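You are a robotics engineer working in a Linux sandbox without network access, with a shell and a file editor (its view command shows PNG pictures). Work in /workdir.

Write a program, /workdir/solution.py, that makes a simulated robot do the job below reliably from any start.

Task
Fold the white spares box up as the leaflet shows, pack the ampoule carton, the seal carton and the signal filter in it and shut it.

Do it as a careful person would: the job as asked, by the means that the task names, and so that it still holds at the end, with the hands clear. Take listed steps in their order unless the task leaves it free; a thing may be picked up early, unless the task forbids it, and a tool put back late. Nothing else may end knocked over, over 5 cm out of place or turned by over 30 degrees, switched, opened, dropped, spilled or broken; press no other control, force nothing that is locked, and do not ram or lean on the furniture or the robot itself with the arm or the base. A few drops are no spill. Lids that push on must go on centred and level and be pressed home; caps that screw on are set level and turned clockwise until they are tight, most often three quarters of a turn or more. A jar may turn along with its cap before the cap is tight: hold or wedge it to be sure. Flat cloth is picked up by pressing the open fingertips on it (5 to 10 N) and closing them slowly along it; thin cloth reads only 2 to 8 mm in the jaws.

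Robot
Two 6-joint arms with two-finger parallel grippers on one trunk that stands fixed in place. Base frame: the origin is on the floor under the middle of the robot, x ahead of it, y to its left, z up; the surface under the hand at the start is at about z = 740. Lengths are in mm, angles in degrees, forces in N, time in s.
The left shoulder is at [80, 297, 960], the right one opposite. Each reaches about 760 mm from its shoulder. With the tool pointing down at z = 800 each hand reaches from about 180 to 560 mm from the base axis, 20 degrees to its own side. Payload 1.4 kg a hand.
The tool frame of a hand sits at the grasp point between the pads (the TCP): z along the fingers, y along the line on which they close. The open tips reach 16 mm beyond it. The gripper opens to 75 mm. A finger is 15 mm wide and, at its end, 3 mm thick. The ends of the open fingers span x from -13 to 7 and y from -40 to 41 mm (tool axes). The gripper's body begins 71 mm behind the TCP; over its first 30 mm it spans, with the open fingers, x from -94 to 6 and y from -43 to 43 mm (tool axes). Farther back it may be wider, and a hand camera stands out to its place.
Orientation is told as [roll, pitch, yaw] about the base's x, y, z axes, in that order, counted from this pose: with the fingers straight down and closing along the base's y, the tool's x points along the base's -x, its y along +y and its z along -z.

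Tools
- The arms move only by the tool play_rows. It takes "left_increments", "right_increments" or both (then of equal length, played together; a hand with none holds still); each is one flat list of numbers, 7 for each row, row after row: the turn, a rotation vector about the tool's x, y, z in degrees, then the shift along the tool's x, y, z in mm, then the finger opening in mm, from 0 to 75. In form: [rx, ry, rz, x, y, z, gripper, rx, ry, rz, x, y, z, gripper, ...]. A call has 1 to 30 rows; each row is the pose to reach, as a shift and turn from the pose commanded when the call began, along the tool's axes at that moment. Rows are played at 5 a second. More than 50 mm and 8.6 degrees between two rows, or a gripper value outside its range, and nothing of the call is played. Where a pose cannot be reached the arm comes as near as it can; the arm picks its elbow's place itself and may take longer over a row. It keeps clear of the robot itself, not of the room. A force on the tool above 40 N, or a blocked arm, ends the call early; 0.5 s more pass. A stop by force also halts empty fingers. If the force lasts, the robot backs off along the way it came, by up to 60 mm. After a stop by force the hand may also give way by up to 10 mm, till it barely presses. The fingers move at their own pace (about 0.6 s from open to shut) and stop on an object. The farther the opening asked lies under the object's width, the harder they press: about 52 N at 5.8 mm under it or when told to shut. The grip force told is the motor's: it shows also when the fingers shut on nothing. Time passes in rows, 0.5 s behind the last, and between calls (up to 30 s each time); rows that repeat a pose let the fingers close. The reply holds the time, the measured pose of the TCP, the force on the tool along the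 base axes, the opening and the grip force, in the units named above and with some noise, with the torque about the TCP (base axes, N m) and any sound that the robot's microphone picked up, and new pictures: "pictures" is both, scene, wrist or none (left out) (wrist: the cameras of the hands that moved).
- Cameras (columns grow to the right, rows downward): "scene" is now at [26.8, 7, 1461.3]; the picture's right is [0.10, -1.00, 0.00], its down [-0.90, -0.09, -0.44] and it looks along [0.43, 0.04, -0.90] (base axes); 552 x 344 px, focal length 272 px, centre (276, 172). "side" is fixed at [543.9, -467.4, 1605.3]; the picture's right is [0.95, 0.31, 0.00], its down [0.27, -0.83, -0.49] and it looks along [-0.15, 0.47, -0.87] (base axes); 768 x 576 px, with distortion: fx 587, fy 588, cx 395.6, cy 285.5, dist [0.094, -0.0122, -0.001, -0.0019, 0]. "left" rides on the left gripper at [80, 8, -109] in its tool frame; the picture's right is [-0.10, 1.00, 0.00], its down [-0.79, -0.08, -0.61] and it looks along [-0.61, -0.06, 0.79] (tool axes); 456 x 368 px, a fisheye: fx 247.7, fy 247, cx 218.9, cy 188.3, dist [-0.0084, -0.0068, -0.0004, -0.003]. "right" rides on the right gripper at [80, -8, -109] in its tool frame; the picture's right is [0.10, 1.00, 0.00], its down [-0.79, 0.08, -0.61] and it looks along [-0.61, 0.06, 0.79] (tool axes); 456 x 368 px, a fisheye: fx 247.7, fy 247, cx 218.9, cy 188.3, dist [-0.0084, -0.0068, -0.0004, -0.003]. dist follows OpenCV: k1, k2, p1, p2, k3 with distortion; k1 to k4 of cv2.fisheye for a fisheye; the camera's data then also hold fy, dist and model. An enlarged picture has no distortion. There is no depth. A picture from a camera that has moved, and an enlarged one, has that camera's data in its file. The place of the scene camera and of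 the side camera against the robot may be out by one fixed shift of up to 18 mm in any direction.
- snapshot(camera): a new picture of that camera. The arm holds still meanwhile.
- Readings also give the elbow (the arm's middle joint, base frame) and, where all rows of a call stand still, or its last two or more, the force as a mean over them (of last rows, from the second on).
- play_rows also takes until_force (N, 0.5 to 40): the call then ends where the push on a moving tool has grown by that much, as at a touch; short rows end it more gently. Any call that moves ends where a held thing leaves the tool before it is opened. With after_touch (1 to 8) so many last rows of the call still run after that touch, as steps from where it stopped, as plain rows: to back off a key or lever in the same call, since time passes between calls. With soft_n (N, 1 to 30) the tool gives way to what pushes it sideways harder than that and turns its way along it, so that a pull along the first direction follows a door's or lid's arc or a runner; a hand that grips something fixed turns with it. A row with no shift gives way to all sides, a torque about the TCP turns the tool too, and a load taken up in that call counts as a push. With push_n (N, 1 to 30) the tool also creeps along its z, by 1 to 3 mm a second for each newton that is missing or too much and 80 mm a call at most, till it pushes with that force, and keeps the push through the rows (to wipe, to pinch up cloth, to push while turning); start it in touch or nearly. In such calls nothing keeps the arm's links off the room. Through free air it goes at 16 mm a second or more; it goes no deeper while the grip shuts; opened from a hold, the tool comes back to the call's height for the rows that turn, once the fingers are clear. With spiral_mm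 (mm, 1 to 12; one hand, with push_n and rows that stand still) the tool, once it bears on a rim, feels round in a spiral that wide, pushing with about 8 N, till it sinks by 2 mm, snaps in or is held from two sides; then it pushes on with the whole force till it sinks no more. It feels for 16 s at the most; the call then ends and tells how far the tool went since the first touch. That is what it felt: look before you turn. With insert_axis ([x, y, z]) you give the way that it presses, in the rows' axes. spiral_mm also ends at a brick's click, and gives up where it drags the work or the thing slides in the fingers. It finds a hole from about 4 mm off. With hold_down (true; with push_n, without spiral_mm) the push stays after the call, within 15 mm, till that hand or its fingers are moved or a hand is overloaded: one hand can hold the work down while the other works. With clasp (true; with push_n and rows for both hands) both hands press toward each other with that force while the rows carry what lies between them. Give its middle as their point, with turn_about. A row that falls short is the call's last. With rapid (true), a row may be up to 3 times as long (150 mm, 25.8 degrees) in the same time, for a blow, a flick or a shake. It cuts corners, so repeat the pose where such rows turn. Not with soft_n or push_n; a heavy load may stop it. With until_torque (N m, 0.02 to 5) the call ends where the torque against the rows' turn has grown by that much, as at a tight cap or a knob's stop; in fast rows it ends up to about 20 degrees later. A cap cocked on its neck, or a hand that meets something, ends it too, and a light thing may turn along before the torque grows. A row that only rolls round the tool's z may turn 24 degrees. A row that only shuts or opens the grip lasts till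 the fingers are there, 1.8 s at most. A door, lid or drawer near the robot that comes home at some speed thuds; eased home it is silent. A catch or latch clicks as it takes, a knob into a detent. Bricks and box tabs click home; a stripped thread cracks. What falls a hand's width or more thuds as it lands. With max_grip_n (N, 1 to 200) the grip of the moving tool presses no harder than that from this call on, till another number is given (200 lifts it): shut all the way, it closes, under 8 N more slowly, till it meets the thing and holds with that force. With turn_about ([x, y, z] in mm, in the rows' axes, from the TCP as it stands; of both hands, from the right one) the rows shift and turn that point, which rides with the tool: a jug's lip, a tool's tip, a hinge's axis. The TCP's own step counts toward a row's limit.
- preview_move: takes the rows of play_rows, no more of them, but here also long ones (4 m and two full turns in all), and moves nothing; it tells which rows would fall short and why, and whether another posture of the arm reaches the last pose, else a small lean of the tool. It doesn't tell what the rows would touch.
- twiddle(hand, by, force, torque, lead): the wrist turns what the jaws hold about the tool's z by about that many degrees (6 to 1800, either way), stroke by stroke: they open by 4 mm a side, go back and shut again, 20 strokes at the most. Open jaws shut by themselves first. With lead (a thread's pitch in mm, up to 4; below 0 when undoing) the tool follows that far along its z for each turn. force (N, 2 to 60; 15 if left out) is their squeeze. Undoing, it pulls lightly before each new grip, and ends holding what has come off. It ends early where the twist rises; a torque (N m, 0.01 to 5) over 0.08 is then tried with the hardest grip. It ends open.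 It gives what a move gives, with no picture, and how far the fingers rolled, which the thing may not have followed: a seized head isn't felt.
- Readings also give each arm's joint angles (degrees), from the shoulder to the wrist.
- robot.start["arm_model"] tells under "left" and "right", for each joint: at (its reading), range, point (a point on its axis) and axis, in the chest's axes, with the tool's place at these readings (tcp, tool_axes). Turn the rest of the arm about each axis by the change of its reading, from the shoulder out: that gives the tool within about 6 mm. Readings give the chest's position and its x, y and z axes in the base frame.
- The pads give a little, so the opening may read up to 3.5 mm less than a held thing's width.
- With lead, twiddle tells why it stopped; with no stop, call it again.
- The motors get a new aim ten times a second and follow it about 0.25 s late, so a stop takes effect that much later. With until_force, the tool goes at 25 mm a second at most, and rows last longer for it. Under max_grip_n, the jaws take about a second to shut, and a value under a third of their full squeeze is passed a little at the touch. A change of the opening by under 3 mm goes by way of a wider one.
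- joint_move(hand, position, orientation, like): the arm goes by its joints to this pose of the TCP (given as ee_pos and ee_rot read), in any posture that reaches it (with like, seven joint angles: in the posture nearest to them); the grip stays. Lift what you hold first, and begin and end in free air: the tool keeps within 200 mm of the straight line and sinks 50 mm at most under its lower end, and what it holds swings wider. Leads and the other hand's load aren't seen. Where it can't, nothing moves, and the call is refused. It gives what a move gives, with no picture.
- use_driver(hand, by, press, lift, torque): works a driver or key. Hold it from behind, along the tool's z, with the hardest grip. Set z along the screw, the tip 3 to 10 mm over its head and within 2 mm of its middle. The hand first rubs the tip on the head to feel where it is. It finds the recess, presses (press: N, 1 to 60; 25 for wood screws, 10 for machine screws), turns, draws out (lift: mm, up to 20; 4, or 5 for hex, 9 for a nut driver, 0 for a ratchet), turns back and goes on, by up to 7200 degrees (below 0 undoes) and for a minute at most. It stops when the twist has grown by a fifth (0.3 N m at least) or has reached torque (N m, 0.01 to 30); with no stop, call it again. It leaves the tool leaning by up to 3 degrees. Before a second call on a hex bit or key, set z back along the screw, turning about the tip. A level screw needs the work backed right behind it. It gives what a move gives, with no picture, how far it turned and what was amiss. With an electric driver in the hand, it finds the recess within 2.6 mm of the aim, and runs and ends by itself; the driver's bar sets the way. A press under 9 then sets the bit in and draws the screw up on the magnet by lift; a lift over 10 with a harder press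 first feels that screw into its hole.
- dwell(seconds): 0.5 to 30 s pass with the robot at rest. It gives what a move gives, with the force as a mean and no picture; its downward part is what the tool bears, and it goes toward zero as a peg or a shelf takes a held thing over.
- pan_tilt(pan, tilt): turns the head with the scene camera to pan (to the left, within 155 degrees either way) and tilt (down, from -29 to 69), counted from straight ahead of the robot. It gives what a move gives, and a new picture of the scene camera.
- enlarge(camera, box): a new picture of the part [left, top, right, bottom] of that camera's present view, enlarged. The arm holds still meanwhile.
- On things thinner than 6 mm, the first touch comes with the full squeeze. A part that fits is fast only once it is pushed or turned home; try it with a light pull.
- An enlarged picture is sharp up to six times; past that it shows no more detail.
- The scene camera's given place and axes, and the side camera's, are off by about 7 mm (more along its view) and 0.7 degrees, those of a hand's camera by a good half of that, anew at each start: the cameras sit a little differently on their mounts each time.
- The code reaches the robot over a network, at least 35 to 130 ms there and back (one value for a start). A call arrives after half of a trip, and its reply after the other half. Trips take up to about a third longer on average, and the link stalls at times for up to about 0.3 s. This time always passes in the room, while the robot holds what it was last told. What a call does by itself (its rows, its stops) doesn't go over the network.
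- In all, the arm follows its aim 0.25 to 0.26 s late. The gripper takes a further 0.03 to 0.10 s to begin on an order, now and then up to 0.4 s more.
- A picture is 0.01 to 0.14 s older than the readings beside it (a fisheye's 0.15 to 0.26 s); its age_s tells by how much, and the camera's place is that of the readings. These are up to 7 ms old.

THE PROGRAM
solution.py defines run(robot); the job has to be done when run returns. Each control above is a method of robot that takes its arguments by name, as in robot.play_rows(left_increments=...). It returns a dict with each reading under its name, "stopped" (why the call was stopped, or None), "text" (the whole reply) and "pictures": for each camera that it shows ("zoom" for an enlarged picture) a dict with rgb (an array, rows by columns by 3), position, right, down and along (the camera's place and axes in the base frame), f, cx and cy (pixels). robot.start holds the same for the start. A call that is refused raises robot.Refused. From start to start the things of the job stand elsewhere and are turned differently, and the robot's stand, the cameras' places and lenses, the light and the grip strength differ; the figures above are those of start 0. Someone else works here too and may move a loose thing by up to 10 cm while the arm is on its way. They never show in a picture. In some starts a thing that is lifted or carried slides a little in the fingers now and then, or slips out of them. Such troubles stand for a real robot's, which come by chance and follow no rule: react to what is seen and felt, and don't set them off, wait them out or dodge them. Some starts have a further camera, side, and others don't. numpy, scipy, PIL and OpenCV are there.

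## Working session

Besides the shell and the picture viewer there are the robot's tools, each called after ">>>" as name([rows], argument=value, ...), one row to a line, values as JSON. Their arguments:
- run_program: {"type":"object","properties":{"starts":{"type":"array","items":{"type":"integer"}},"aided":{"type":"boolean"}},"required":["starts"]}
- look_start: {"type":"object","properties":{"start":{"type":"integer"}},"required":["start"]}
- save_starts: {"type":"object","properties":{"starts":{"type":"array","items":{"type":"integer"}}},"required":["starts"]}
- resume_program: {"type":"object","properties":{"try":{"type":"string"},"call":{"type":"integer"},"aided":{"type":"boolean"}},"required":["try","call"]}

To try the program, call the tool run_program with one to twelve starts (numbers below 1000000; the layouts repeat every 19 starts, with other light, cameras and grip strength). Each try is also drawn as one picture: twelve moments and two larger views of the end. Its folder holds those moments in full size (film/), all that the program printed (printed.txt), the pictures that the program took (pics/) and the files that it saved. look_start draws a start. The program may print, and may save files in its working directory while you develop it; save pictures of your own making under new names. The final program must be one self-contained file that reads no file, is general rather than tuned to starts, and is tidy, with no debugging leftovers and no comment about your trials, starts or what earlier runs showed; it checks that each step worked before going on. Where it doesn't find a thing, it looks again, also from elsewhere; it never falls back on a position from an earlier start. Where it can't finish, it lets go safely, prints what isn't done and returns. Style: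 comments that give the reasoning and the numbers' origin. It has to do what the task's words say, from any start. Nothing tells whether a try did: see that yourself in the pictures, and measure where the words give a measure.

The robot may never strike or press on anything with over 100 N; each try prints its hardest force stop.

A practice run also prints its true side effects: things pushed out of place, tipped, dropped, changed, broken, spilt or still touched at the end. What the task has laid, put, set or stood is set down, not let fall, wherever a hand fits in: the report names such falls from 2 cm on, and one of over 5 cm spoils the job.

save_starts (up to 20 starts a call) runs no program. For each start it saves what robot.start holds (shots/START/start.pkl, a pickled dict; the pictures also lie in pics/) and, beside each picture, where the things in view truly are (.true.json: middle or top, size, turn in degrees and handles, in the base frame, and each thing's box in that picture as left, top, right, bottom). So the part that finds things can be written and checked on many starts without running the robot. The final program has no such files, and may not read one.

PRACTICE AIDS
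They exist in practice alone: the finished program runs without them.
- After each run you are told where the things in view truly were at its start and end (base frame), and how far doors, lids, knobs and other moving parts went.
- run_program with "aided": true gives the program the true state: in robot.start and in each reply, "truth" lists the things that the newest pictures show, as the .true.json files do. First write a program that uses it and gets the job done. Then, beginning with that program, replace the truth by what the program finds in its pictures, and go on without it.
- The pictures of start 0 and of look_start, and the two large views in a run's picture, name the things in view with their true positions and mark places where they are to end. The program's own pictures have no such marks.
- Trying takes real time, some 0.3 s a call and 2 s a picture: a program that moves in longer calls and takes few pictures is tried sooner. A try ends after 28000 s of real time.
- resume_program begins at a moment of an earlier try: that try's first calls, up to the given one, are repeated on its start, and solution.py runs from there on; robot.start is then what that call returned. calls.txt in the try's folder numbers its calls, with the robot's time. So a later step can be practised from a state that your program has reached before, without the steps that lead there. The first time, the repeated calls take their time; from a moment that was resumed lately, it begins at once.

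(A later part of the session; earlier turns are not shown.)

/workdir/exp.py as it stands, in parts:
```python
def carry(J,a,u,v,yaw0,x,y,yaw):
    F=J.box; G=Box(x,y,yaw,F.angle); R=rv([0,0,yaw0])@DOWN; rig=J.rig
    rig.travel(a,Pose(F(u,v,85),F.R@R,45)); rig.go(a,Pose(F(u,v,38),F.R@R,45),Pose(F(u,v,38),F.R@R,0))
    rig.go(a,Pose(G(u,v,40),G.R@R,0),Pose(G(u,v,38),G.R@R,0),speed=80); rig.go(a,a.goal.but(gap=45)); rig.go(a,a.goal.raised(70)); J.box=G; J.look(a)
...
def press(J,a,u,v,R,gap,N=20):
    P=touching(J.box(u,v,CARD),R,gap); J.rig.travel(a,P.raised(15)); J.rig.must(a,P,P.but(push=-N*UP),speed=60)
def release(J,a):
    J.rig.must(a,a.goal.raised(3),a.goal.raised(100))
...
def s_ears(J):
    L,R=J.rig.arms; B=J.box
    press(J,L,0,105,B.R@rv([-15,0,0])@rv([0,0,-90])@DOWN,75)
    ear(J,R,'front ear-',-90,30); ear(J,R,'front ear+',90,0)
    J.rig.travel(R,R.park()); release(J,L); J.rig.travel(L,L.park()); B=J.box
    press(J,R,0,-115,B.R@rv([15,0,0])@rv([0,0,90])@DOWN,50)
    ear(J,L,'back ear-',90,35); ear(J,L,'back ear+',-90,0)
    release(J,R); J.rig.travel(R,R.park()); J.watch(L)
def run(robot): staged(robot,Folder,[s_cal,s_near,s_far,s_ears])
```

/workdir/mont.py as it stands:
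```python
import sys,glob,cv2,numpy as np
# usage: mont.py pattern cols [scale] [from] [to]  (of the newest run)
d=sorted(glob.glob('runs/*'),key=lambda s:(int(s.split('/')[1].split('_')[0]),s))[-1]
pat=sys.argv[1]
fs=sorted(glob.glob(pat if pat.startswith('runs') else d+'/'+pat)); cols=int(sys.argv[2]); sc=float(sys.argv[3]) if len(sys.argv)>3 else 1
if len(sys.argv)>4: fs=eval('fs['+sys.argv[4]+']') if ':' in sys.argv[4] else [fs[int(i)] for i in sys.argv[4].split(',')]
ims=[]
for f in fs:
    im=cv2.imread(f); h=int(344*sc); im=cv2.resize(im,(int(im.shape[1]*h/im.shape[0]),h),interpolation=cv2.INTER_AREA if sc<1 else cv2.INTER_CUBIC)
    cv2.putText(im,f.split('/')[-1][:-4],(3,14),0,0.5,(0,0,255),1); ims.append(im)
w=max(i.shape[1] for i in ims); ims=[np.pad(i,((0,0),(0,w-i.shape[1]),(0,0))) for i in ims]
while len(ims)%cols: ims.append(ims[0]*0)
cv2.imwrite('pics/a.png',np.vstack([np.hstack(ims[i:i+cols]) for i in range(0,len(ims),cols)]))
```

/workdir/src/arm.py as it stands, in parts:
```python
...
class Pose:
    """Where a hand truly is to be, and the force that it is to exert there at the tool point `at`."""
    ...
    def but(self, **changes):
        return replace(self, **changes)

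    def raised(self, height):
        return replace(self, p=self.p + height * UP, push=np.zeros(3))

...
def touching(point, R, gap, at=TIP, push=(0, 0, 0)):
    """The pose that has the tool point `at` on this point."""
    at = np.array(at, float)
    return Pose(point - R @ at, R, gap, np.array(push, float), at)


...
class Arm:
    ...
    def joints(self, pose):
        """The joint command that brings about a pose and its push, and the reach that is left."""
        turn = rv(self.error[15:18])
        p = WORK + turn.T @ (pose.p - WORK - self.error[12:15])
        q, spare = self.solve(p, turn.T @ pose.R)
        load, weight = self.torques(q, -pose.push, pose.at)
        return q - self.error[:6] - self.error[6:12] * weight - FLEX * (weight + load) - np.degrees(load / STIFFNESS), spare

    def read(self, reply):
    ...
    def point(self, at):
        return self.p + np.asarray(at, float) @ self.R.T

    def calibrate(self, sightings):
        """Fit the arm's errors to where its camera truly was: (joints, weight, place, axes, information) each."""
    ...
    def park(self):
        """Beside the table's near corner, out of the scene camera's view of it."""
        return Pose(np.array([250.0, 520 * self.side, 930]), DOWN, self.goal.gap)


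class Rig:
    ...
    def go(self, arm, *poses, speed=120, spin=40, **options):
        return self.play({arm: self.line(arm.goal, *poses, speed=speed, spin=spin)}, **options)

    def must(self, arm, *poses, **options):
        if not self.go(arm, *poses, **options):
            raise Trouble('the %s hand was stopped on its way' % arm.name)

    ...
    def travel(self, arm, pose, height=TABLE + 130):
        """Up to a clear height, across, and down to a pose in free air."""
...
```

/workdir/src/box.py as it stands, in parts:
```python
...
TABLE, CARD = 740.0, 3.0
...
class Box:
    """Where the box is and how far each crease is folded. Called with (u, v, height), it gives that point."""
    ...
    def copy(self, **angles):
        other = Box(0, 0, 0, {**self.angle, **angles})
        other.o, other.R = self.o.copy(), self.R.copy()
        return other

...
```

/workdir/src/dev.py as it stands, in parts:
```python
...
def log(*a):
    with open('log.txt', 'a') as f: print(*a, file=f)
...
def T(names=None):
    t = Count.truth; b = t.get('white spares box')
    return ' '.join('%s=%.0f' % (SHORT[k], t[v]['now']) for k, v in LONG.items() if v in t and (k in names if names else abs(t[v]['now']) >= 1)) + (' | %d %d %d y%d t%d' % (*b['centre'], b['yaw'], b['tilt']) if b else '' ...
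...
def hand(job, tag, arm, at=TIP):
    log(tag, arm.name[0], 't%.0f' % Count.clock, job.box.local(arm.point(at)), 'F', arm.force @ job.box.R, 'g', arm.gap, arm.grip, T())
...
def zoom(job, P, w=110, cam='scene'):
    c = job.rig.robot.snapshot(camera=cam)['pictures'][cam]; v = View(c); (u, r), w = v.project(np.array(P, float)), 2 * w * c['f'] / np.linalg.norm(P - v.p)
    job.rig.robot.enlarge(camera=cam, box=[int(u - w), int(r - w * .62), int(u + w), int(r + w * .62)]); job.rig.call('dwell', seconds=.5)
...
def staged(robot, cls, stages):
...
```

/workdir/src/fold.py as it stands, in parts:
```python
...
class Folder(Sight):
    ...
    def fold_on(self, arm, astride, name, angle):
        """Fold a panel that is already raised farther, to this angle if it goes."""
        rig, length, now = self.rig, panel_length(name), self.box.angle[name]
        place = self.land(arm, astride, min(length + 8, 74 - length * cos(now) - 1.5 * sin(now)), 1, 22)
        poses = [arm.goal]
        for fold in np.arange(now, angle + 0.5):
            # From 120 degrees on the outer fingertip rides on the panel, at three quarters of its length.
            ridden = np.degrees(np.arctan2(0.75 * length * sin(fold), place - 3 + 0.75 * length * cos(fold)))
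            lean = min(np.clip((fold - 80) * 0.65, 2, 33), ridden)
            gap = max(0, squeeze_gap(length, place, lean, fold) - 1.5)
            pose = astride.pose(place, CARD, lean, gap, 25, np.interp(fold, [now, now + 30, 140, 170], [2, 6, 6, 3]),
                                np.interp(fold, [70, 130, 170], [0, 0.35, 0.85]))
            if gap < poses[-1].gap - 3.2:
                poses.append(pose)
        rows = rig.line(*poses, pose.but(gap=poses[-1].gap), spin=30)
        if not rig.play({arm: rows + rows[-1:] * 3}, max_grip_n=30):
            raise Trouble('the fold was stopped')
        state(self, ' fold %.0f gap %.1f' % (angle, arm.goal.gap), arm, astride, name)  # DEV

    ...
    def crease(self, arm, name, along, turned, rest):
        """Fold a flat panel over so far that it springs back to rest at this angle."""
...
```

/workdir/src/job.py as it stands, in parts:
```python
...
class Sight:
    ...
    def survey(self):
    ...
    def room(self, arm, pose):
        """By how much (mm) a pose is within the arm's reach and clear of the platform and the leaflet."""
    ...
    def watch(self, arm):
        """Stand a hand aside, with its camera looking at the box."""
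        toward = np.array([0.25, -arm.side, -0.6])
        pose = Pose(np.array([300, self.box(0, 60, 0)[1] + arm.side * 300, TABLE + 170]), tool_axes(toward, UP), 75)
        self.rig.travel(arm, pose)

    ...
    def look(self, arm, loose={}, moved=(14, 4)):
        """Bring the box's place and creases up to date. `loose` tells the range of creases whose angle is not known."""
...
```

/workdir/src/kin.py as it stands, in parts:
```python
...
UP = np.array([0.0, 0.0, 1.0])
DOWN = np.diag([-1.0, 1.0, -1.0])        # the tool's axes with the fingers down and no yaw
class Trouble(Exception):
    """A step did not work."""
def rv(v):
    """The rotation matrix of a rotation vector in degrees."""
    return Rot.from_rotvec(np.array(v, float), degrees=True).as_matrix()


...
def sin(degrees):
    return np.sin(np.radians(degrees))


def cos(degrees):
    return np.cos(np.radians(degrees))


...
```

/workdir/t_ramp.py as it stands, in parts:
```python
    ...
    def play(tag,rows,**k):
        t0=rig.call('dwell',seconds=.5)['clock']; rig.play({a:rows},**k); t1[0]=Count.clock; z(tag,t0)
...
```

```bash
cd /workdir && ./lg | cut -c1-150 | grep -v ' shut'
```

```text
  look1 221/224 404/410 239/239 [385.4 -62.7  -0.2] y-2.0    TRUE  | 379 -60 741 y-2 t0
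side- land 18.0 t136 [16.1  4.9 -1.8] N 29 Fe 1 g 74.9 0.0 lag 45 s-=0 | 379 -59
    > play_rows stopped in row 3 (right hand): the force on the tool passed its limit at 40 N (the readings are from after the stop); the commanded po
side-  roll 54.3 t144 [12.2  5.3 30.3] N 22 Fe -2 g 53.8 0.1 lag 79 s-=9 | 378 -59
  look2 153/158 307/309 241/241 [384.3 -61.7   0.3] y-2.0 s-=7   TRUE s-=9 | 378 -59 741 y-2 t0
side- land 22.8 t151 [21.9  4.7 -0.7] N 28 Fe 1 g 73.8 0.1 lag 55 s-=9 | 378 -59
side-  roll 58.7 t157 [17.5  5.3 30. ] N 24 Fe -8 g 57.7 0.2 lag 76 s-=17 | 377 -59
  look3 145/151 300/302 230/230 [384.2 -61.5   0.3] y-2.0 s-=15   TRUE s-=17 | 377 -59 741 y-2 t0
side- land 24.1 t165 [22.3  4.5 -0.6] N 27 Fe 1 g 75.1 0.3 lag 55 s-=17 | 377 -59
side-  twist 58.7 t169 [22.6  4.8 -1.6] N 27 Fe -2 g 61.2 10.6 lag 44 s-=26 | 379 -60
side-  twist 54.2 t171 [22.8  4.8 -1.7] N 27 Fe -0 g 55.3 1.4 lag 43 s-=38 | 379 -60
side-  twist 45.3 t173 [21.6  4.4 -1.8] N 27 Fe -1 g 46.5 2.6 lag 42 s-=51 | 379 -60
side-  twist 36.5 t176 [21.5  4.4 -1.5] N 23 Fe 1 g 39.2 3.5 lag 42 s-=60 | 379 -60
side-  twist 29.2 t178 [21.6  4.8 -1.6] N 27 Fe -1 g 30.0 2.4 lag 42 s-=72 | 379 -60
side-  twist 20.5 t181 [20.3  4.4 -1.3] N 27 Fe -0 g 21.5 1.0 lag 41 s-=83 | 380 -60
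  look4 128/133 239/255 226/227 [386.9 -63.5  -0.1] y-2.9 s-=41   TRUE s-=43 | 380 -60 741 y-3 t0
side- land 37.0 t188 [36.2  5.6  1.4] N 24 Fe -2 g 74.9 0.1 lag 50 s-=43 | 380 -60
side-  fold 152 gap 17.6 t193 [29.7  6.3 35. ] N 24 Fe -5 g 18.6 6.0 lag 106 s-=139 | 380 -60
  look5 115/118 261/275 262/268 [387.1 -63.    0.1] y-2.8 s-=73   TRUE s-=74 | 380 -60 741 y-3 t0
side- land 56.0 t200 [56.5  5.5  1.7] N 26 Fe -2 g 74.8 0.0 lag 54 s-=74 | 380 -60
side-  fold 152 gap 27.6 t204 [49.7  5.8 35.1] N 24 Fe -4 g 28.0 4.9 lag 109 s-=145 | 380 -60
  look6 117/128 250/266 251/308 [387.9 -62.8  -0.3] y-2.9 s-=79   TRUE s-=80 fe-=-6 be-=-6 | 380 -60 741 y-3 t0
side- land 56.0 t211 [54.5  5.1  1.3] N 25 Fe 2 g 74.8 0.0 lag 52 s-=80 | 380 -60
side-  fold 157 gap 21.6 t215 [46.2  7.3 35.6] N 23 Fe -4 g 23.3 7.6 lag 108 s-=149 | 381 -60
  look7 112/123 259/274 217/294 [388.4 -62.9   0.1] y-2.7 s-=83   TRUE s-=85 fe-=-11 be-=-12 | 381 -60 741 y-3 t0
MARK s_far 146 221.1
  look8 207/225 302/329 166/187 [355.4 -79.4  -0.5] y-0.1 s-=84   TRUE s-=85 fe-=-11 be-=-12 | 350 -75 741 y0 t0
  look9 205/212 305/330 374/483 [357.6 -78.8   0.1] y-0.3 s-=83   TRUE s-=85 | 350 -75 741 y0 t0
side+ land 18.0 t240 [19.1  6.5 -2.3] N 27 Fe 2 g 74.4 0.1 lag 89 s+=0 | 350 -75
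side+  roll 57.7 t247 [18.7  5.4 29.2] N 26 Fe -4 g 56.9 0.1 lag 136 s+=14 | 351 -75
  look10 149/160 300/325 372/486 [357.7 -79.5  -0.1] y-0.2 s-=83 s+=13   TRUE s-=85 s+=14 fe-=-11 | 350 -75 741 y0 t0
side+ land 23.8 t255 [29.2  6.4 -1.6] N 27 Fe 4 g 75.0 0.1 lag 78 s+=14 | 350 -75
side+  twist 61.4 t260 [27.1  5.5 -0.7] N 25 Fe -3 g 64.8 7.2 lag 83 s+=19 | 352 -70
side+  twist 57.8 t263 [26.2  5.7 -0.5] N 27 Fe -3 g 60.4 7.8 lag 84 s+=22 | 348 -71
side+  twist 53.4 t265 [28.   5.5 -1.2] N 26 Fe -6 g 56.8 7.4 lag 82 s+=31 | 340 -79
side+  twist 49.8 t268 [30.4  5.9 -1.6] N 26 Fe -5 g 51.7 2.1 lag 81 s+=41 | 336 -84
side+  twist 41.7 t270 [32.7  5.6 -2.6] N 25 Fe -2 g 43.4 2.0 lag 80 s+=54 | 335 -85
side+  twist 33.4 t272 [31.   5.7 -2.4] N 28 Fe -6 g 34.3 2.3 lag 80 s+=67 | 335 -85
side+  twist 24.3 t275 [31.5  5.6 -2.5] N 26 Fe -6 g 26.3 1.5 lag 81 s+=77 | 335 -85
side+  twist 22.9 t277 [33.2  5.8 -2.3] N 26 Fe -6 g 24.2 1.7 lag 82 s+=82 | 335 -85
  look11 130/145 276/306 376/448 [341.7 -90.    0.1] y6.1 s-=81 s+=49   TRUE s-=84 s+=43 fe-=-11 | 332 -85 742 y6 t0
side+ land 41.2 t284 [44.6  6.   0.6] N 24 Fe 3 g 74.4 0.1 lag 60 s+=43 | 332 -85
    > play_rows stopped in row 21 (right hand): the arm was blocked (hand on something outside); the commanded pose is now the measured one
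  look12 161/212 247/285 399/501 [313.5 -89.1   0.7] y1.6 s-=80 s+=77   TRUE s-=84 s+=74 fe-=-11 | 303 -85 742 y1 t0
  look13 143/160 238/276 404/485 [314.1 -88.8   0.2] y1.4 s-=80 s+=76   TRUE s-=84 s+=74 | 303 -85 742 y1 t0
side+ land 56.0 t303 [57.4  5.4  0.7] N 22 Fe -1 g 74.9 0.0 lag 45 s+=74 | 303 -85
side+  fold 152 gap 29.2 t307 [55.9  4.5 33.6] N 25 Fe -7 g 30.0 3.4 lag 139 s+=142 | 303 -85
  look14 119/130 207/246 361/440 [311.  -90.3   0.3] y1.1 s-=81 s+=81   TRUE s-=84 s+=79 fe-=-11 | 303 -85 741 y1 t0
MARK s_ears 214 313.2
    > play_rows left hand out of reach, approached as far as the arm can: row 3 (row 3: the arm would meet the other arm; short by 9.0 mm and 1.0 degr
```

```bash
cd /workdir
python3 - <<'E'
s=open('src/fold.py').read()
s=s.replace("gap, 25, np.interp(fold, [now, now + 30, 140, 170], [2, 6, 6, 3]),","gap, 24 - lean / 5, np.interp(fold, [now, now + 30, 140], [2, 5, 3]),")
open('src/fold.py','w').write(s)
s=open('exp.py').read()
s=s.replace("""    L,R=J.rig.arms; B=J.box
    press(J,L,0,105""","""    L,R=J.rig.arms
    carry(J,R,101.5,0,90,372,-70,0); J.rig.travel(R,R.park()); B=J.box
    press(J,L,0,105""")
s=s.replace("def run(robot)","""def s_pitch(J):
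    L,R=J.rig.arms; rig=J.rig; B=J.box
    h=np.array([-101.5-28*cos(B.angle['side-']),-42,30]); c=np.array([0,-81.5,1.5])
    def pose(p,g,N=0,up=0):
        Q=rv([p,0,0]); return Pose(B(*(c+Q@(h-c)))+up*UP,B.R@Q@rv([-12,0,0])@rv([0,0,90])@DOWN,g,-N*UP,np.zeros(3))
    log('room',[round(J.room(R,pose(p,0,8))) for p in (0,30,55)])
    rig.travel(R,pose(0,35,0,60)); rig.must(R,pose(0,35),pose(0,0)); hand(J,'grip',R)
    for p in (25,55):
        rig.must(R,*[pose(q,0,10) for q in (p-20,p-10,p)],spin=25); hand(J,'pitch',R)
    zoom(J,B(0,-60,40),200)
    rig.must(R,pose(30,0,5),pose(15,0,2),pose(0,0),pose(0,35),pose(0,35,0,70),spin=30)
    J.look(R,{'front':(0,60),'top':(0,10),'inner':(0,10)})
def s_front(J):
    L,R=J.rig.arms; rig=J.rig; B=J.box
    def pose(v,h,lean,g,F=(0,0,0)): return touching(B(0,v,h),B.R@rv([-lean,0,0])@DOWN,g,[0,g/2+1.5,16],B.R@F)
    rig.travel(R,pose(-205,60,-35,0)); rig.must(R,pose(-205,14,-35,0))
    press(J,L,0,30,B.R@rv([-30,0,0])@DOWN,0)
    def step(tag,*poses,z=0):
        ok=rig.go(R,*poses,speed=60); hand(J,tag,R,[0,R.gap/2+1.5,16])
        if z or not ok: zoom(J,B(0,-70,40),130)
        if not ok: raise Trouble(tag)
    arc=lambda t,g,r=80,F=3: pose(-81.5-r*cos(t),r*sin(t),-35,g,F*np.array([0,sin(t),cos(t)]))
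    step('under',arc(14,0,F=0),arc(30,0),z=1)
    step('arc',arc(45,0),arc(60,0,F=5),arc(75,75,83,5),z=1)
    step('up',pose(-81,88,-35,75,(0,6,0)),z=0)
    step('over',pose(-60,80,-32,75,(0,5,-3)),pose(-45,62,-28,60,(0,3,-7)),z=1)
    step('down',pose(-42,48,-24,45,(0,0,-10)),z=1)
    step('in',pose(-48,32,-15,38,(0,0,-10)),z=1)
    step('in2',pose(-58,22,-7,26,(0,0,-8)),z=1)
    step('shut',pose(-71,18,0,11,(0,0,-8)),pose(-71,18,0,11,(0,0,-8)).but(gap=0),z=1)
    rig.go(R,R.goal.but(gap=40,push=np.zeros(3))); rig.go(R,R.goal.raised(90)); release(J,L); log(T()); zoom(J,B(0,-70,40),130)
def run(robot)""").replace("s_ears]","s_ears,s_pitch,s_front]")
open('exp.py','w').write(s)
E
./mk 39:s_ears
```

```text
try runs/039_start16 call 214
```

>>> resume_program(try="runs/039_start16", call=214, aided=true)

```text
start 16: the program ran to its end; ended at 474 s after 105 calls; force stops 1, the hardest at 40 N; side effects: none; picture: runs/040_start16/film.png
truly, at the start (base frame, mm): white spares box middle [379.0, -60.0, 741.0], turned -2.0 degrees; ampoule carton middle [331.0, -437.0, 750.0], turned -107.0 degrees; white spares box inside top [379.0, -58.0, 743.0], turned -2.0 degrees; seal carton middle [614.0, -366.0, 750.0], turned -179.0 degrees; signal filter middle [469.0, 313.0, 750.0], turned 12.0 degrees; white spares box inner wall middle [374.0, -219.0, 741.0], turned to -0.0 degrees (shut 90.0, open 0.0); white spares box wall top middle [374.0, -193.0, 741.0], turned to -0.0 degrees (shut 90.0, open 0.0); white spares box lid flap middle [389.0, 243.0, 741.0], turned to 0.0 degrees (shut 90.0, open 0.0); white spares box left front ear middle [250.0, -163.0, 741.0], turned to -0.0 degrees (shut 90.0, open 0.0); white spares box front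 wall middle [375.0, -165.0, 741.0], turned to -0.0 degrees (shut 90.0, open 0.0); white spares box left side middle [253.0, -55.0, 741.0], turned to 0.0 degrees (shut 90.0, open 0.0); white spares box right front ear middle [501.0, -171.0, 741.0], turned to -0.0 degrees (shut 90.0, open 0.0); white spares box lid middle [386.0, 147.0, 741.0], turned to 0.0 degrees (shut 90.0, open 0.0); white spares box left lid wing middle [271.0, 154.0, 741.0], turned to 0.0 degrees (shut 90.0, open 0.0); white spares box right side middle [505.0, -64.0, 741.0], turned to 0.0 degrees (shut 90.0, open 0.0); white spares box right lid wing middle [502.0, 146.0, 741.0], turned to 0.0 degrees (shut 90.0, open 0.0)
truly, at the end (base frame, mm): white spares box middle [365.0, -60.0, 742.0], turned 0.0 degrees; ampoule carton middle [331.0, -437.0, 750.0], turned -107.0 degrees; white spares box inside top [365.0, -58.0, 743.0], turned 0.0 degrees; seal carton middle [614.0, -366.0, 750.0], turned -179.0 degrees; signal filter middle [469.0, 313.0, 750.0], turned 12.0 degrees; white spares box front wall middle [365.0, -166.0, 742.0], turned to -0.0 degrees (shut 90.0, open 0.0); white spares box right front ear middle [443.0, -144.0, 770.0], turned to 77.4 degrees (shut 90.0, open 0.0); white spares box wall top middle [365.0, -193.0, 742.0], turned to 1.1 degrees (shut 90.0, open 0.0); white spares box back wall middle [364.0, 46.0, 742.0], turned to 0.1 degrees (shut 90.0, open 0.0); white spares box right back ear middle [444.0, 25.0, 770.0], turned to 76.5 degrees (shut 90.0, open 0.0); white spares box left side middle [261.0, -60.0, 766.0], turned to 84.8 degrees (shut 90.0, open 0.0); white spares box left front ear middle [256.0, -167.0, 765.0], turned to -10.2 degrees (shut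 90.0, open 0.0); white spares box inner wall middle [366.0, -220.0, 743.0], turned to 1.2 degrees (shut 90.0, open 0.0); white spares box left back ear middle [255.0, 44.0, 765.0], turned to -11.5 degrees (shut 90.0, open 0.0); white spares box right side middle [471.0, -59.0, 765.0], turned to 79.3 degrees (shut 90.0, open 0.0); white spares box lid middle [364.0, 146.0, 742.0], turned to -0.1 degrees (shut 90.0, open 0.0)
truly, parts that move: white spares box inner wall turns from 90 (shut) to 0 (open) degrees: -0 at the start, -0 to 2.4 on the way, 1.2 at the end; white spares box wall top turns from 90 (shut) to 0 (open) degrees: -0 at the start, -0 to 2.8 on the way, 1.1 at the end; white spares box lid flap turns from 90 (shut) to 0 (open) degrees: 0 at the start, 0 to 0 on the way, 0 at the end; white spares box left front ear turns from 90 (shut) to 0 (open) degrees: -0 at the start, -30.3 to 0.3 on the way, -10.2 at the end; white spares box front wall turns from 90 (shut) to 0 (open) degrees: -0 at the start, -0.1 to 5.6 on the way, -0 at the end; white spares box left side turns from 90 (shut) to 0 (open) degrees: 0 at the start, 0 to 149.3 on the way, 84.8 at the end; white spares box right front ear turns from 90 (shut) to 0 (open) degrees: -0 at the start, -16.4 to 144 on the way, 77.4 at the end; white spares box lid turns from 90 (shut) to 0 (open) degrees: 0 at the start, -0.1 to 0.3 on the way, -0.1 at the end
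```

```bash
cd /workdir && ./lg | cut -c1-230 | grep -v ' shut'
```

```text
  look1 172/181 265/289 352/429 [380.5 -60.5  -0.8] y0.4 s-=81 s+=80   TRUE s-=84 s+=79 | 364 -61 742 y0 t0
front ear- room [53, 57, 53, 65]
    > play_rows right hand out of reach, approached as far as the arm can: row 20 (row 20: the arm would meet the other arm; short by 3.0 mm and 6.0 degrees)
front ear- r t342 [-80.8 -54.6  28.5] F [-2.2 -3.   1.3] g 0.1 42.6 s-=67 fe-=-8 be-=-8 | 364 -61 741 y0 t0
    > play_rows right hand out of reach, approached as far as the arm can: row 1 (row 1: the arm would meet the other arm; short by 3.0 mm and 7.0 degrees)
  look2 201/262 59/84 137/256 [370.6 -65.9  -0. ] y0.1 s-=82 fe-=77 s+=80   TRUE s-=67 fe-=-8 be-=-8 | 364 -61 741 y0 t0
front ear+ room [62, 56, 56, 64]
front ear+ r t357 [ 84.2 -50.2  29.9] F [ 0.3 -1.2  1.8] g 2.0 57.9 s+=90 fe+=144 be-=-8 | 364 -61 741 y0 t0
  look3 166/168 65/85 289/424 [374.4 -64.4   0.8] y-0.2 s-=82 fe-=77 s+=79 fe+=79   TRUE s+=79 fe+=78 be-=-8 | 364 -61 741 y0 t0
back ear- room [38, 38, 35, 37]
back ear- l t388 [-87.5  49.6  29.1] F [-0.2 -0.2  0.9] g 0.0 44.5 s-=67 s+=79 fe-=-8 fe+=78 be-=-11 | 364 -61 742 y0 t0
  look4 276/414 107/140 187/292 [372.2 -66.1   0.2] y-0.0 s-=77 fe-=77 be-=102? s+=80 fe+=79   TRUE s-=67 s+=79 fe-=-8 fe+=78 be-=-11 | 364 -61 742 y0 t0
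back ear+ room [26, 22, 25, 33]
back ear+ l t404 [84.3 50.5 32.1] F [-0.5  0.7  1.2] g 1.6 57.2 s-=67 s+=90 fe-=-8 fe+=78 be+=148 | 364 -61 741 y0 t0
  look5 191/207 112/145 232/283 [372.1 -66.5   0.4] y-0.1 s-=67 fe-=77 be-=102 s+=79 fe+=79 be+=80   TRUE s-=67 s+=79 fe-=-8 fe+=78 be+=80 | 364 -61 741 y0 t0
MARK s_pitch 268 420.0
room [34, 23, 17]
grip r t425 [-111.6  -44.8   17.7] F [-0.6  0.2  2.2] g 2.5 58.3 s-=89 s+=79 fe-=-8 fe+=78 be-=-11 be+=79 | 357 -64 742 y-1 t0
pitch r t427 [-115.6  -64.3   22.7] F [1.2 3.9 5.3] g 2.1 57.7 s-=90 s+=79 fe-=-6 fe+=78 be-=-11 be+=79 fw=5 top=2 iw=1 bw=-2 | 350 -83 754 y0 t7
pitch r t429 [-113.9  -82.3   28.8] F [1.1 4.  6.1] g 2.1 57.9 s-=91 s+=79 fe-=-11 fe+=78 be-=-11 be+=79 fw=6 top=3 iw=2 bw=-2 | 352 -108 764 y-1 t12
  look6 171/266 228/299 155/172 [364.9 -63.8  -0.1] y-0.4 top=2? iw=2? s-=67 fe-=77 be-=102 s+=80 fe+=78 be+=80   TRUE s-=85 s+=79 fe-=-10 fe+=77 be-=-12 top=1 iw=1 | 359 -60 742 y0 t0
MARK s_front 280 434.9
under r t450 [   1.5 -142.9   47.9] F [ 1.  -0.3 -1.8] g 0.1 43.9 s-=85 s+=86 fe-=-10 fe+=77 be-=-12 be+=76 top=1 iw=1 | 365 -60 741 y0 t0
arc r t453 [ -1.3 -85.7  97.4] F [-0.5  0.3  0.9] g 75.1 0.0 s-=85 s+=86 fe-=-10 fe+=77 be-=-12 be+=76 top=1 iw=1 | 365 -60 741 y0 t0
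up r t456 [ -4.4 -64.2  98.9] F [-1.9 -0.7 -0.8] g 75.1 0.2 s-=85 s+=86 fe-=-10 fe+=77 be-=-12 be+=76 top=1 iw=1 | 365 -60 741 y0 t0
over r t457 [ -7.9 -49.7  46.5] F [-2.9 -0.8  0.7] g 60.0 0.0 s-=85 s+=86 fe-=-10 fe+=77 be-=-12 be+=76 top=1 iw=1 | 365 -60 741 y0 t0
down r t460 [-12.3 -65.8  18.6] F [-3.7 -2.3 -0.2] g 44.9 0.0 s-=85 s+=86 fe-=-10 fe+=77 be-=-12 be+=76 top=1 iw=1 | 365 -60 741 y0 t0
in r t462 [ -9.4 -68.2  10.9] F [-1.2 -1.7 -0.1] g 38.0 0.0 s-=85 s+=86 fe-=-10 fe+=77 be-=-12 be+=76 top=1 iw=1 | 365 -60 741 y0 t0
in2 r t464 [ -7.8 -70.4   6. ] F [-1.8 -1.5  0.7] g 25.9 0.2 s-=85 s+=86 fe-=-10 fe+=77 be-=-12 be+=76 top=1 iw=1 | 365 -60 741 y0 t0
shut r t467 [ -6.1 -83.9   3.9] F [-1.5 -0.9  1.1] g 0.0 44.9 s-=85 s+=86 fe-=-10 fe+=77 be-=-12 be+=76 top=1 iw=1 | 365 -60 741 y0 t0
s-=85 s+=79 fe-=-10 fe+=77 be-=-12 be+=76 top=1 iw=1 | 365 -60 742 y0 t0
MARK end 319 474.2
```

View /workdir/runs/040_start16/film.png

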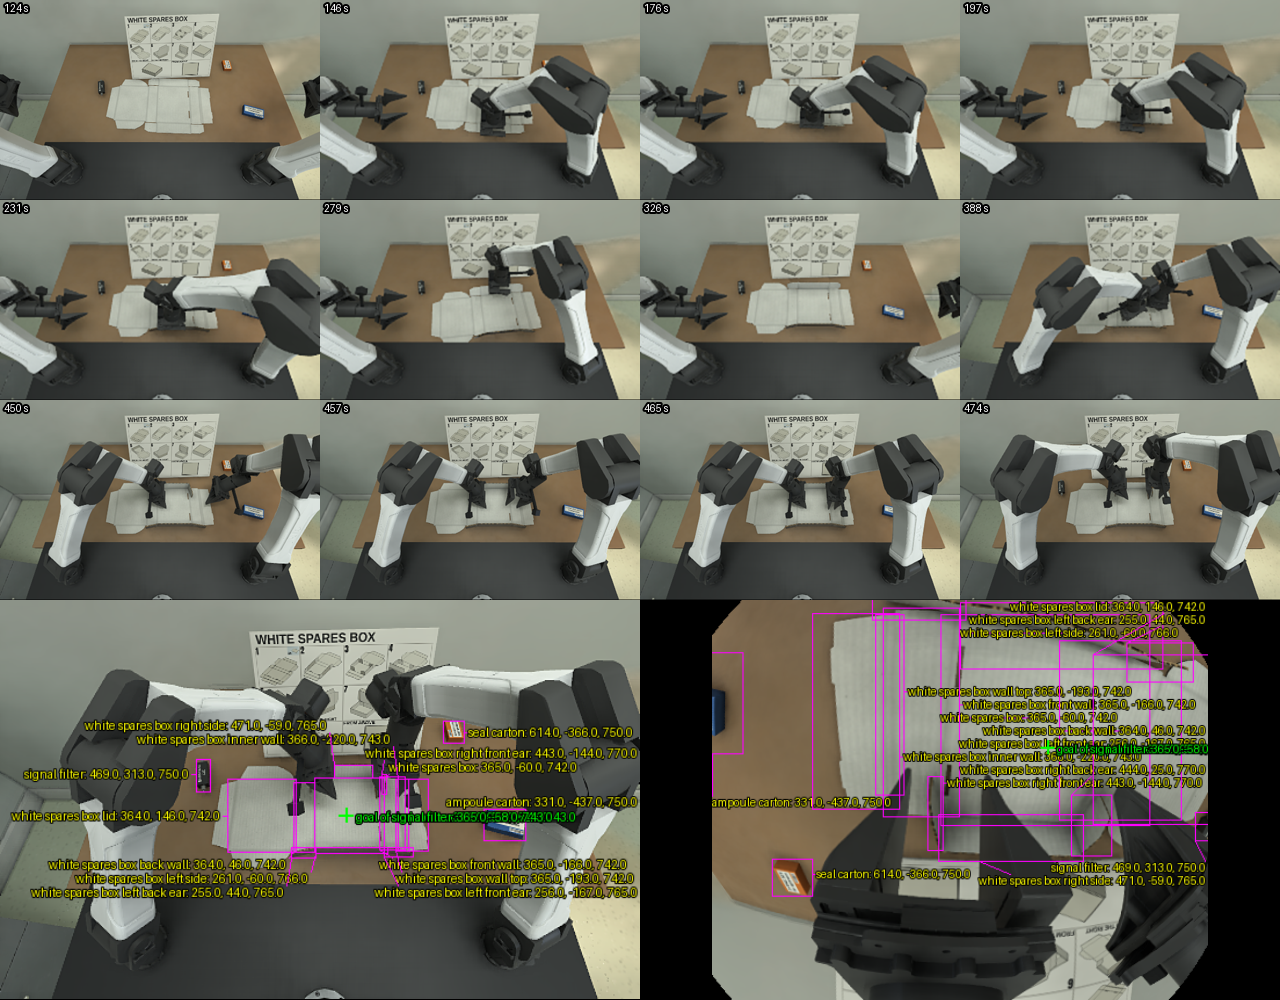

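```bash
cd /workdir
cat > exp.py <<'E'
def carry(J,a,u,v,yaw0,x,y,yaw):
    F=J.box; G=Box(x,y,yaw,F.angle); R=rv([0,0,yaw0])@DOWN; rig=J.rig
    rig.travel(a,Pose(F(u,v,85),F.R@R,45)); rig.go(a,Pose(F(u,v,38),F.R@R,45),Pose(F(u,v,38),F.R@R,0))
    rig.go(a,Pose(G(u,v,40),G.R@R,0),Pose(G(u,v,38),G.R@R,0),speed=80); rig.go(a,a.goal.but(gap=45)); rig.go(a,a.goal.raised(70)); J.box=G; J.look(a)
def s_cal(J):
    J.survey(); log(J.box.o,J.box.yaw,T())
    for a in J.rig.arms: J.calibrate(a)
    J.watch(J.rig.arms[0])
def s_near(J): J.crease(J.rig.arms[1],'side-',-35,-1,82)
def s_far(J):
    R=J.rig.arms[1]
    carry(J,R,-101.5,0,90,350,-80,0)
    J.crease(R,'side+',50,1,82)
def press(J,a,u,v,R,gap,N=20):
    P=touching(J.box(u,v,CARD),R,gap); J.rig.travel(a,P.raised(15)); J.rig.must(a,P,P.but(push=-N*UP),speed=60)
def release(J,a):
    J.rig.must(a,a.goal.raised(3),a.goal.raised(100))
def ear(J,a,name,yaw0):
    su,sv=(1 if name[-1]=='+' else -1),(1 if name[0]=='b' else -1); rig=J.rig; side='side'+name[-1]
    def pose(phi,h,g,upright=True):
        B=J.box.copy(**{name:phi}); 
        if upright: B.angle[side]=88
        p=B.point(name,su*141,sv*111); p[2]=TABLE+h
        P=Pose(p,B.R@rv(UP*(yaw0+su*sv*phi))@DOWN,g)
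        mid=a.joints(Pose(p,B.R@rv(UP*(yaw0+su*sv*75))@DOWN,g))[0][5]; q=a.joints(P)[0][5]; q=mid+(q-mid+180)%360-180
        miss=q-np.clip(q,a.limits[5,0]+4,a.limits[5,1]-4)
        return P.but(R=rv(-miss*a.sense[5]*P.R[:,2])@P.R,gap=max(g,(10+abs(miss)) if abs(miss)>4 else 0))
    rig.travel(a,pose(0,110,55)); J.look(a,{name:(-24,20)})
    p0=J.box.angle[name]
    log(name,'room',[(round(J.room(a,pose(p,44,0))),round(pose(p,44,0).gap)) for p in (p0,20,50,100,150)])
    rig.must(a,pose(p0,70,55,False),pose(p0,44,55,False))
    rig.play({a:[pose(p,44,0) for p in np.linspace(p0,155,23)]+[pose(155,44,0)]*5}); hand(J,name,a)
    rig.play({a:[pose(p,44,0) for p in np.arange(150,79,-7.5)]+[pose(82,44,30)]*2+[pose(82,70,30),pose(82,100,30),pose(82,130,30)]})
    J.look(a,{name:(-24,110)})
def s_ears(J):
    L,R=J.rig.arms
    carry(J,R,101.5,0,90,372,-70,0); J.rig.travel(R,R.park()); B=J.box
    press(J,L,0,170,B.R@rv([0,0,-90])@DOWN,75,15)
    ear(J,R,'front ear-',-90); ear(J,R,'front ear+',90)
    J.rig.travel(R,R.park()); release(J,L); J.rig.travel(L,L.park()); B=J.box
    press(J,R,0,-160,B.R@rv([10,0,0])@rv([0,0,90])@DOWN,75,15)
    ear(J,L,'back ear-',90); ear(J,L,'back ear+',-90)
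    release(J,R); J.rig.travel(R,R.park())
def s_front(J):
    L,R=J.rig.arms; rig=J.rig; B=J.box; U=-20
    def pose(v,h,lean,g,F=(0,0,0)): return touching(J.box(U,v,h),J.box.R@rv([-lean,0,0])@DOWN,g,[0,g/2+1.5,16],J.box.R@F)
    grip=Pose(B(-103,-20,36),B.R@rv([0,0,-90])@DOWN,40)
    rig.travel(R,pose(-215,10,-35,0)); rig.travel(L,grip.raised(50)); rig.must(L,grip,grip.but(gap=0)); rig.must(L,grip.but(gap=0).raised(40))
    hand(J,'lifted',L); zoom(J,B(0,-70,40),160)
    rig.must(R,pose(-160,8,-35,0)); hand(J,'wedge',R)
    rig.must(L,grip.but(gap=0).raised(3),grip.raised(3),grip.raised(70)); hand(J,'down',L)
    press(J,L,U,30,B.R@rv([-30,0,0])@DOWN,0); J.look(R,{'front':(0,20)})
def s_roll(J):
    L,R=J.rig.arms; rig=J.rig; B=J.box; U=-20
    def pose(v,h,lean,g,F=(0,0,0)): return touching(J.box(U,v,h),J.box.R@rv([-lean,0,0])@DOWN,g,[0,g/2+1.5,16],J.box.R@F)
    def step(tag,*poses,z=0):
        ok=rig.go(R,*poses,speed=60); hand(J,tag,R,[0,R.gap/2+1.5,16])
        if z or not ok: zoom(J,B(0,-70,40),130)
        if not ok: raise Trouble(tag)
    arc=lambda t,g,r=80,F=3: pose(-81.5-r*cos(t),r*sin(t),-35,g,F*np.array([0,sin(t),cos(t)]))
    step('under',arc(14,0,F=0),arc(30,0),z=1)
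    step('arc',arc(45,0),arc(60,0,F=5),arc(75,75,83,5),z=1)
    step('up',pose(-81,88,-35,75,(0,6,0)),z=0)
    step('over',pose(-60,80,-32,75,(0,5,-3)),pose(-45,62,-28,60,(0,3,-7)),z=1)
    step('down',pose(-42,48,-24,45,(0,0,-10)),z=1)
    step('in',pose(-48,32,-15,38,(0,0,-10)),z=1)
    step('in2',pose(-58,22,-7,26,(0,0,-8)),z=1)
    step('shut',pose(-71,18,0,11,(0,0,-8)),pose(-71,18,0,11,(0,0,-8)).but(gap=0),z=1)
    rig.go(R,R.goal.but(gap=40,push=np.zeros(3))); rig.go(R,R.goal.raised(90)); release(J,L); log(T()); zoom(J,B(0,-70,40),130)
def run(robot): staged(robot,Folder,[s_cal,s_near,s_far,s_ears,s_front,s_roll])
E
./mk 39:s_ears
```

```text
try runs/039_start16 call 214
```

>>> resume_program(try="runs/039_start16", call=214, aided=true)

```text
start 16: the program ran to its end; ended at 478 s after 117 calls; force stops 0; side effects: none; picture: runs/041_start16/film.png
truly, at the start (base frame, mm): white spares box middle [379.0, -60.0, 741.0], turned -2.0 degrees; ampoule carton middle [331.0, -437.0, 750.0], turned -107.0 degrees; white spares box inside top [379.0, -58.0, 743.0], turned -2.0 degrees; seal carton middle [614.0, -366.0, 750.0], turned -179.0 degrees; signal filter middle [469.0, 313.0, 750.0], turned 12.0 degrees; white spares box inner wall middle [374.0, -219.0, 741.0], turned to -0.0 degrees (shut 90.0, open 0.0); white spares box wall top middle [374.0, -193.0, 741.0], turned to -0.0 degrees (shut 90.0, open 0.0); white spares box lid flap middle [389.0, 243.0, 741.0], turned to 0.0 degrees (shut 90.0, open 0.0); white spares box left front ear middle [250.0, -163.0, 741.0], turned to -0.0 degrees (shut 90.0, open 0.0); white spares box front wall middle [375.0, -165.0, 741.0], turned to -0.0 degrees (shut 90.0, open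 0.0); white spares box left side middle [253.0, -55.0, 741.0], turned to 0.0 degrees (shut 90.0, open 0.0); white spares box right front ear middle [501.0, -171.0, 741.0], turned to -0.0 degrees (shut 90.0, open 0.0); white spares box lid middle [386.0, 147.0, 741.0], turned to 0.0 degrees (shut 90.0, open 0.0); white spares box left lid wing middle [271.0, 154.0, 741.0], turned to 0.0 degrees (shut 90.0, open 0.0); white spares box right side middle [505.0, -64.0, 741.0], turned to 0.0 degrees (shut 90.0, open 0.0); white spares box right lid wing middle [502.0, 146.0, 741.0], turned to 0.0 degrees (shut 90.0, open 0.0)
truly, at the end (base frame, mm): white spares box middle [345.0, -50.0, 741.0], turned 2.0 degrees; ampoule carton middle [331.0, -437.0, 750.0], turned -107.0 degrees; white spares box inside top [345.0, -48.0, 743.0], turned 2.0 degrees; seal carton middle [614.0, -366.0, 750.0], turned -179.0 degrees; signal filter middle [469.0, 313.0, 750.0], turned 12.0 degrees; white spares box inner wall middle [348.0, -143.0, 800.0], turned to 34.3 degrees (shut 90.0, open 0.0); white spares box wall top middle [348.0, -162.0, 782.0], turned to 56.1 degrees (shut 90.0, open 0.0); white spares box front wall middle [348.0, -147.0, 760.0], turned to 49.7 degrees (shut 90.0, open 0.0); white spares box left front ear middle [273.0, -134.0, 768.0], turned to 83.2 degrees (shut 90.0, open 0.0); white spares box left back ear middle [266.0, 30.0, 768.0], turned to 82.6 degrees (shut 90.0, open 0.0); white spares box left side middle [242.0, -53.0, 766.0], turned to 85.3 degrees (shut 90.0, open 0.0); white spares box right front ear middle [426.0, -132.0, 771.0], turned to 78.2 degrees (shut 90.0, open 0.0); white spares box back wall middle [342.0, 56.0, 742.0],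 turned to 0.0 degrees (shut 90.0, open 0.0); white spares box right back ear middle [424.0, 38.0, 770.0], turned to 74.2 degrees (shut 90.0, open 0.0); white spares box right side middle [451.0, -47.0, 765.0], turned to 79.1 degrees (shut 90.0, open 0.0); white spares box lid middle [340.0, 156.0, 742.0], turned to -0.0 degrees (shut 90.0, open 0.0)
truly, parts that move: white spares box inner wall turns from 90 (shut) to 0 (open) degrees: -0 at the start, -0 to 67.4 on the way, 34.3 at the end; white spares box wall top turns from 90 (shut) to 0 (open) degrees: -0 at the start, -0.2 to 97.5 on the way, 56.1 at the end; white spares box lid flap turns from 90 (shut) to 0 (open) degrees: 0 at the start, 0 to 0.1 on the way, 0.1 at the end; white spares box left front ear turns from 90 (shut) to 0 (open) degrees: -0 at the start, -11.3 to 153.8 on the way, 83.2 at the end; white spares box front wall turns from 90 (shut) to 0 (open) degrees: -0 at the start, -5 to 91.3 on the way, 49.7 at the end; white spares box left side turns from 90 (shut) to 0 (open) degrees: 0 at the start, 0 to 90.3 on the way, 85.3 at the end; white spares box right front ear turns from 90 (shut) to 0 (open) degrees: -0 at the start, -0.6 to 140.6 on the way, 78.2 at the end; white spares box lid turns from 90 (shut) to 0 (open) degrees: 0 at the start, -0.1 to 1.1 on the way, -0 at the end
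```

```bash
cd /workdir && ./lg | cut -c1-230 | grep -v ' shut '; python3 mont.py 'pics/*zoom.png' 3 1.1 '-9:'
```

```text
  look1 49/202 268/293 339/422 [371.1 -62.   -0.1] y0.3 s-=81 s+=81   TRUE s-=84 s+=79 | 363 -63 742 y0 t0
  look2 175/183 89/89 242/333 [370.4 -68.6   0.5] y-0.1 s-=82 fe-=-11 s+=80   TRUE s-=84 fe-=-11 be-=-12 | 363 -63 742 y0 t0
front ear- room [(14, 19), (54, 0), (46, 0), (48, 0), (54, 0)]
front ear- r t347 [-87.5 -44.6  28.9] F [1.1 1.9 1.5] g 2.2 57.9 s-=90 fe-=154 be-=-12 bw=-1 lid=1 | 362 -62 742 y0 t0
  look3 203/301 89/90 260/325 [369.7 -68.1   0.2] y-0.4 s-=84 fe-=84 s+=79   TRUE s-=85 fe-=82 be-=-12 | 362 -62 742 y0 t0
  look4 231/267 89/90 339/411 [371.9 -66.7   0.2] y-0.5 s-=84 fe-=84 s+=79   TRUE s+=79 be-=-12 | 362 -62 742 y0 t0
front ear+ room [(61, 0), (58, 0), (55, 0), (56, 0), (63, 0)]
front ear+ r t367 [ 73.3 -51.1  28.1] F [-1.6 -2.3  1.7] g 2.9 58.2 s+=88 fe+=141 be-=-12 | 358 -60 742 y-2 t0
  look5 163/167 89/93 358/430 [367.7 -64.4   0.5] y-2.3 s-=83 fe-=84 s+=79 fe+=77   TRUE s+=79 fe+=76 be-=-12 | 358 -60 742 y-2 t0
  look6 165/222 82/82 317/362 [365.4 -65.9  -0.1] y-2.3 s-=84 fe-=84 be-=-10 s+=80 fe+=76   TRUE s-=85 s+=79 fe-=82 fe+=76 be-=-11 | 358 -60 742 y-2 t0
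back ear- room [(22, 46), (12, 0), (36, 0), (35, 0), (36, 0)]
back ear- l t400 [-88.9  46.4  29.4] F [ 1.  -3.   0.5] g 1.9 58.0 s-=88 s+=79 fe-=82 fe+=76 be-=154 fw=-5 top=1 iw=3 bw=1 | 357 -61 743 y-2 t1
  look7 365/433 82/82 258/301 [365.4 -65.7   0.1] y-2.0 s-=84 fe-=84 be-=83 s+=80 fe+=75   TRUE s-=85 s+=79 fe-=82 fe+=76 be-=83 | 357 -60 742 y-2 t0
  look8 198/235 82/82 326/370 [366.5 -66.2  -0.4] y-2.0 s-=84 fe-=84 be-=83 s+=79 fe+=75   TRUE s+=79 fe-=82 fe+=76 | 357 -60 742 y-2 t0
back ear+ room [(26, 0), (23, 0), (21, 0), (24, 0), (33, 0)]
back ear+ l t419 [67.2 59.5 28.4] F [-5.8  6.9  2.3] g 2.6 57.9 s+=87 fe-=82 fe+=76 be-=83 be+=138 | 350 -63 742 y1 t0
  look9 225/228 81/81 372/413 [359.5 -69.4   0.4] y0.9 s-=84 fe-=84 be-=83 s+=80 fe+=75 be+=75   TRUE s+=79 fe-=82 fe+=76 be-=83 be+=74 | 350 -63 742 y1 t0
MARK s_front 281 430.9
lifted l t440 [-106.   -17.2   55.2] F [-0.1  0.1 -1.6] g 1.7 58.5 s-=82 s+=79 fe-=82 fe+=76 be-=83 be+=74 | 348 -61 759 y1 t8
wedge r t443 [ -20.  -166.4    3.8] F [ 2.6 -3.2 -1.4] g 0.0 42.3 s-=82 s+=79 fe-=82 fe+=76 be-=83 be+=74 fw=1 bw=-1 | 345 -54 759 y2 t9
down l t445 [-105.8  -17.1   88.1] F [-0.6  0.6 -1.1] g 40.1 0.0 s-=85 s+=79 fe-=82 fe+=76 be-=83 be+=74 fw=2 top=2 iw=1 bw=1 | 346 -52 744 y2 t1
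  look10 106/211 125/183 344/390 [354.2 -55.9  -0.3] y1.4 fw=6 s-=84 fe-=84 be-=83 s+=80 fe+=76 be+=75   TRUE s-=85 s+=79 fe-=82 fe+=76 be-=83 be+=74 fw=4 top=2 iw=2 | 345 -50 741 y2 t0
MARK s_roll 296 451.5
under r t454 [ -19.2 -168.4   36.9] F [-1.6 -8.6 -0.8] g 0.0 42.6 s-=85 s+=79 fe-=82 fe+=76 be-=83 be+=74 fw=13 top=12 iw=11 | 345 -50 741 y2 t0
arc r t457 [-20.4 -91.   94.5] F [-2.1 -0.6  1.5] g 74.8 0.1 s-=84 s+=76 fe-=85 fe+=81 be-=83 be+=74 fw=63 top=35 iw=7 | 345 -50 741 y2 t0
up r t459 [-19.6 -69.3  94.7] F [ 1.7 -2.1 -0.7] g 74.8 0.0 s-=83 s+=75 fe-=87 fe+=85 be-=83 be+=74 fw=76 top=34 iw=7 | 345 -50 741 y2 t0
over r t461 [-20.4 -39.4  65. ] F [-0.5 -0.4  6.6] g 60.2 1.3 s-=83 s+=80 fe-=99 fe+=106 be-=83 be+=74 fw=91 top=58 iw=13 | 345 -50 741 y2 t0
down r t463 [-20.1 -45.1  40.7] F [-2.1  0.8  6.7] g 45.4 1.6 s-=90 s+=92 fe-=90 fe+=94 be-=83 be+=74 fw=88 top=96 iw=16 | 345 -50 741 y2 t0
in r t465 [-21.4 -48.2  26.8] F [-2.7  0.7  5.9] g 38.7 1.9 s-=90 s+=91 fe-=90 fe+=90 be-=83 be+=74 fw=88 top=98 iw=39 | 345 -50 741 y2 t0
in2 r t468 [-19.3 -55.   19.3] F [-0.2  0.8  3.5] g 26.1 1.9 s-=90 s+=91 fe-=90 fe+=90 be-=83 be+=74 fw=89 top=98 iw=55 | 345 -50 741 y2 t0
shut r t470 [-21.4 -58.8  17.9] F [-2.5 -2.6  7. ] g 20.1 57.1 s-=90 s+=91 fe-=90 fe+=90 be-=83 be+=74 fw=89 top=95 iw=66 | 345 -50 741 y2 t0
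s-=85 s+=79 fe-=83 fe+=78 be-=83 be+=74 fw=50 top=56 iw=34 | 345 -50 741 y2 t0
MARK end 331 477.8
```

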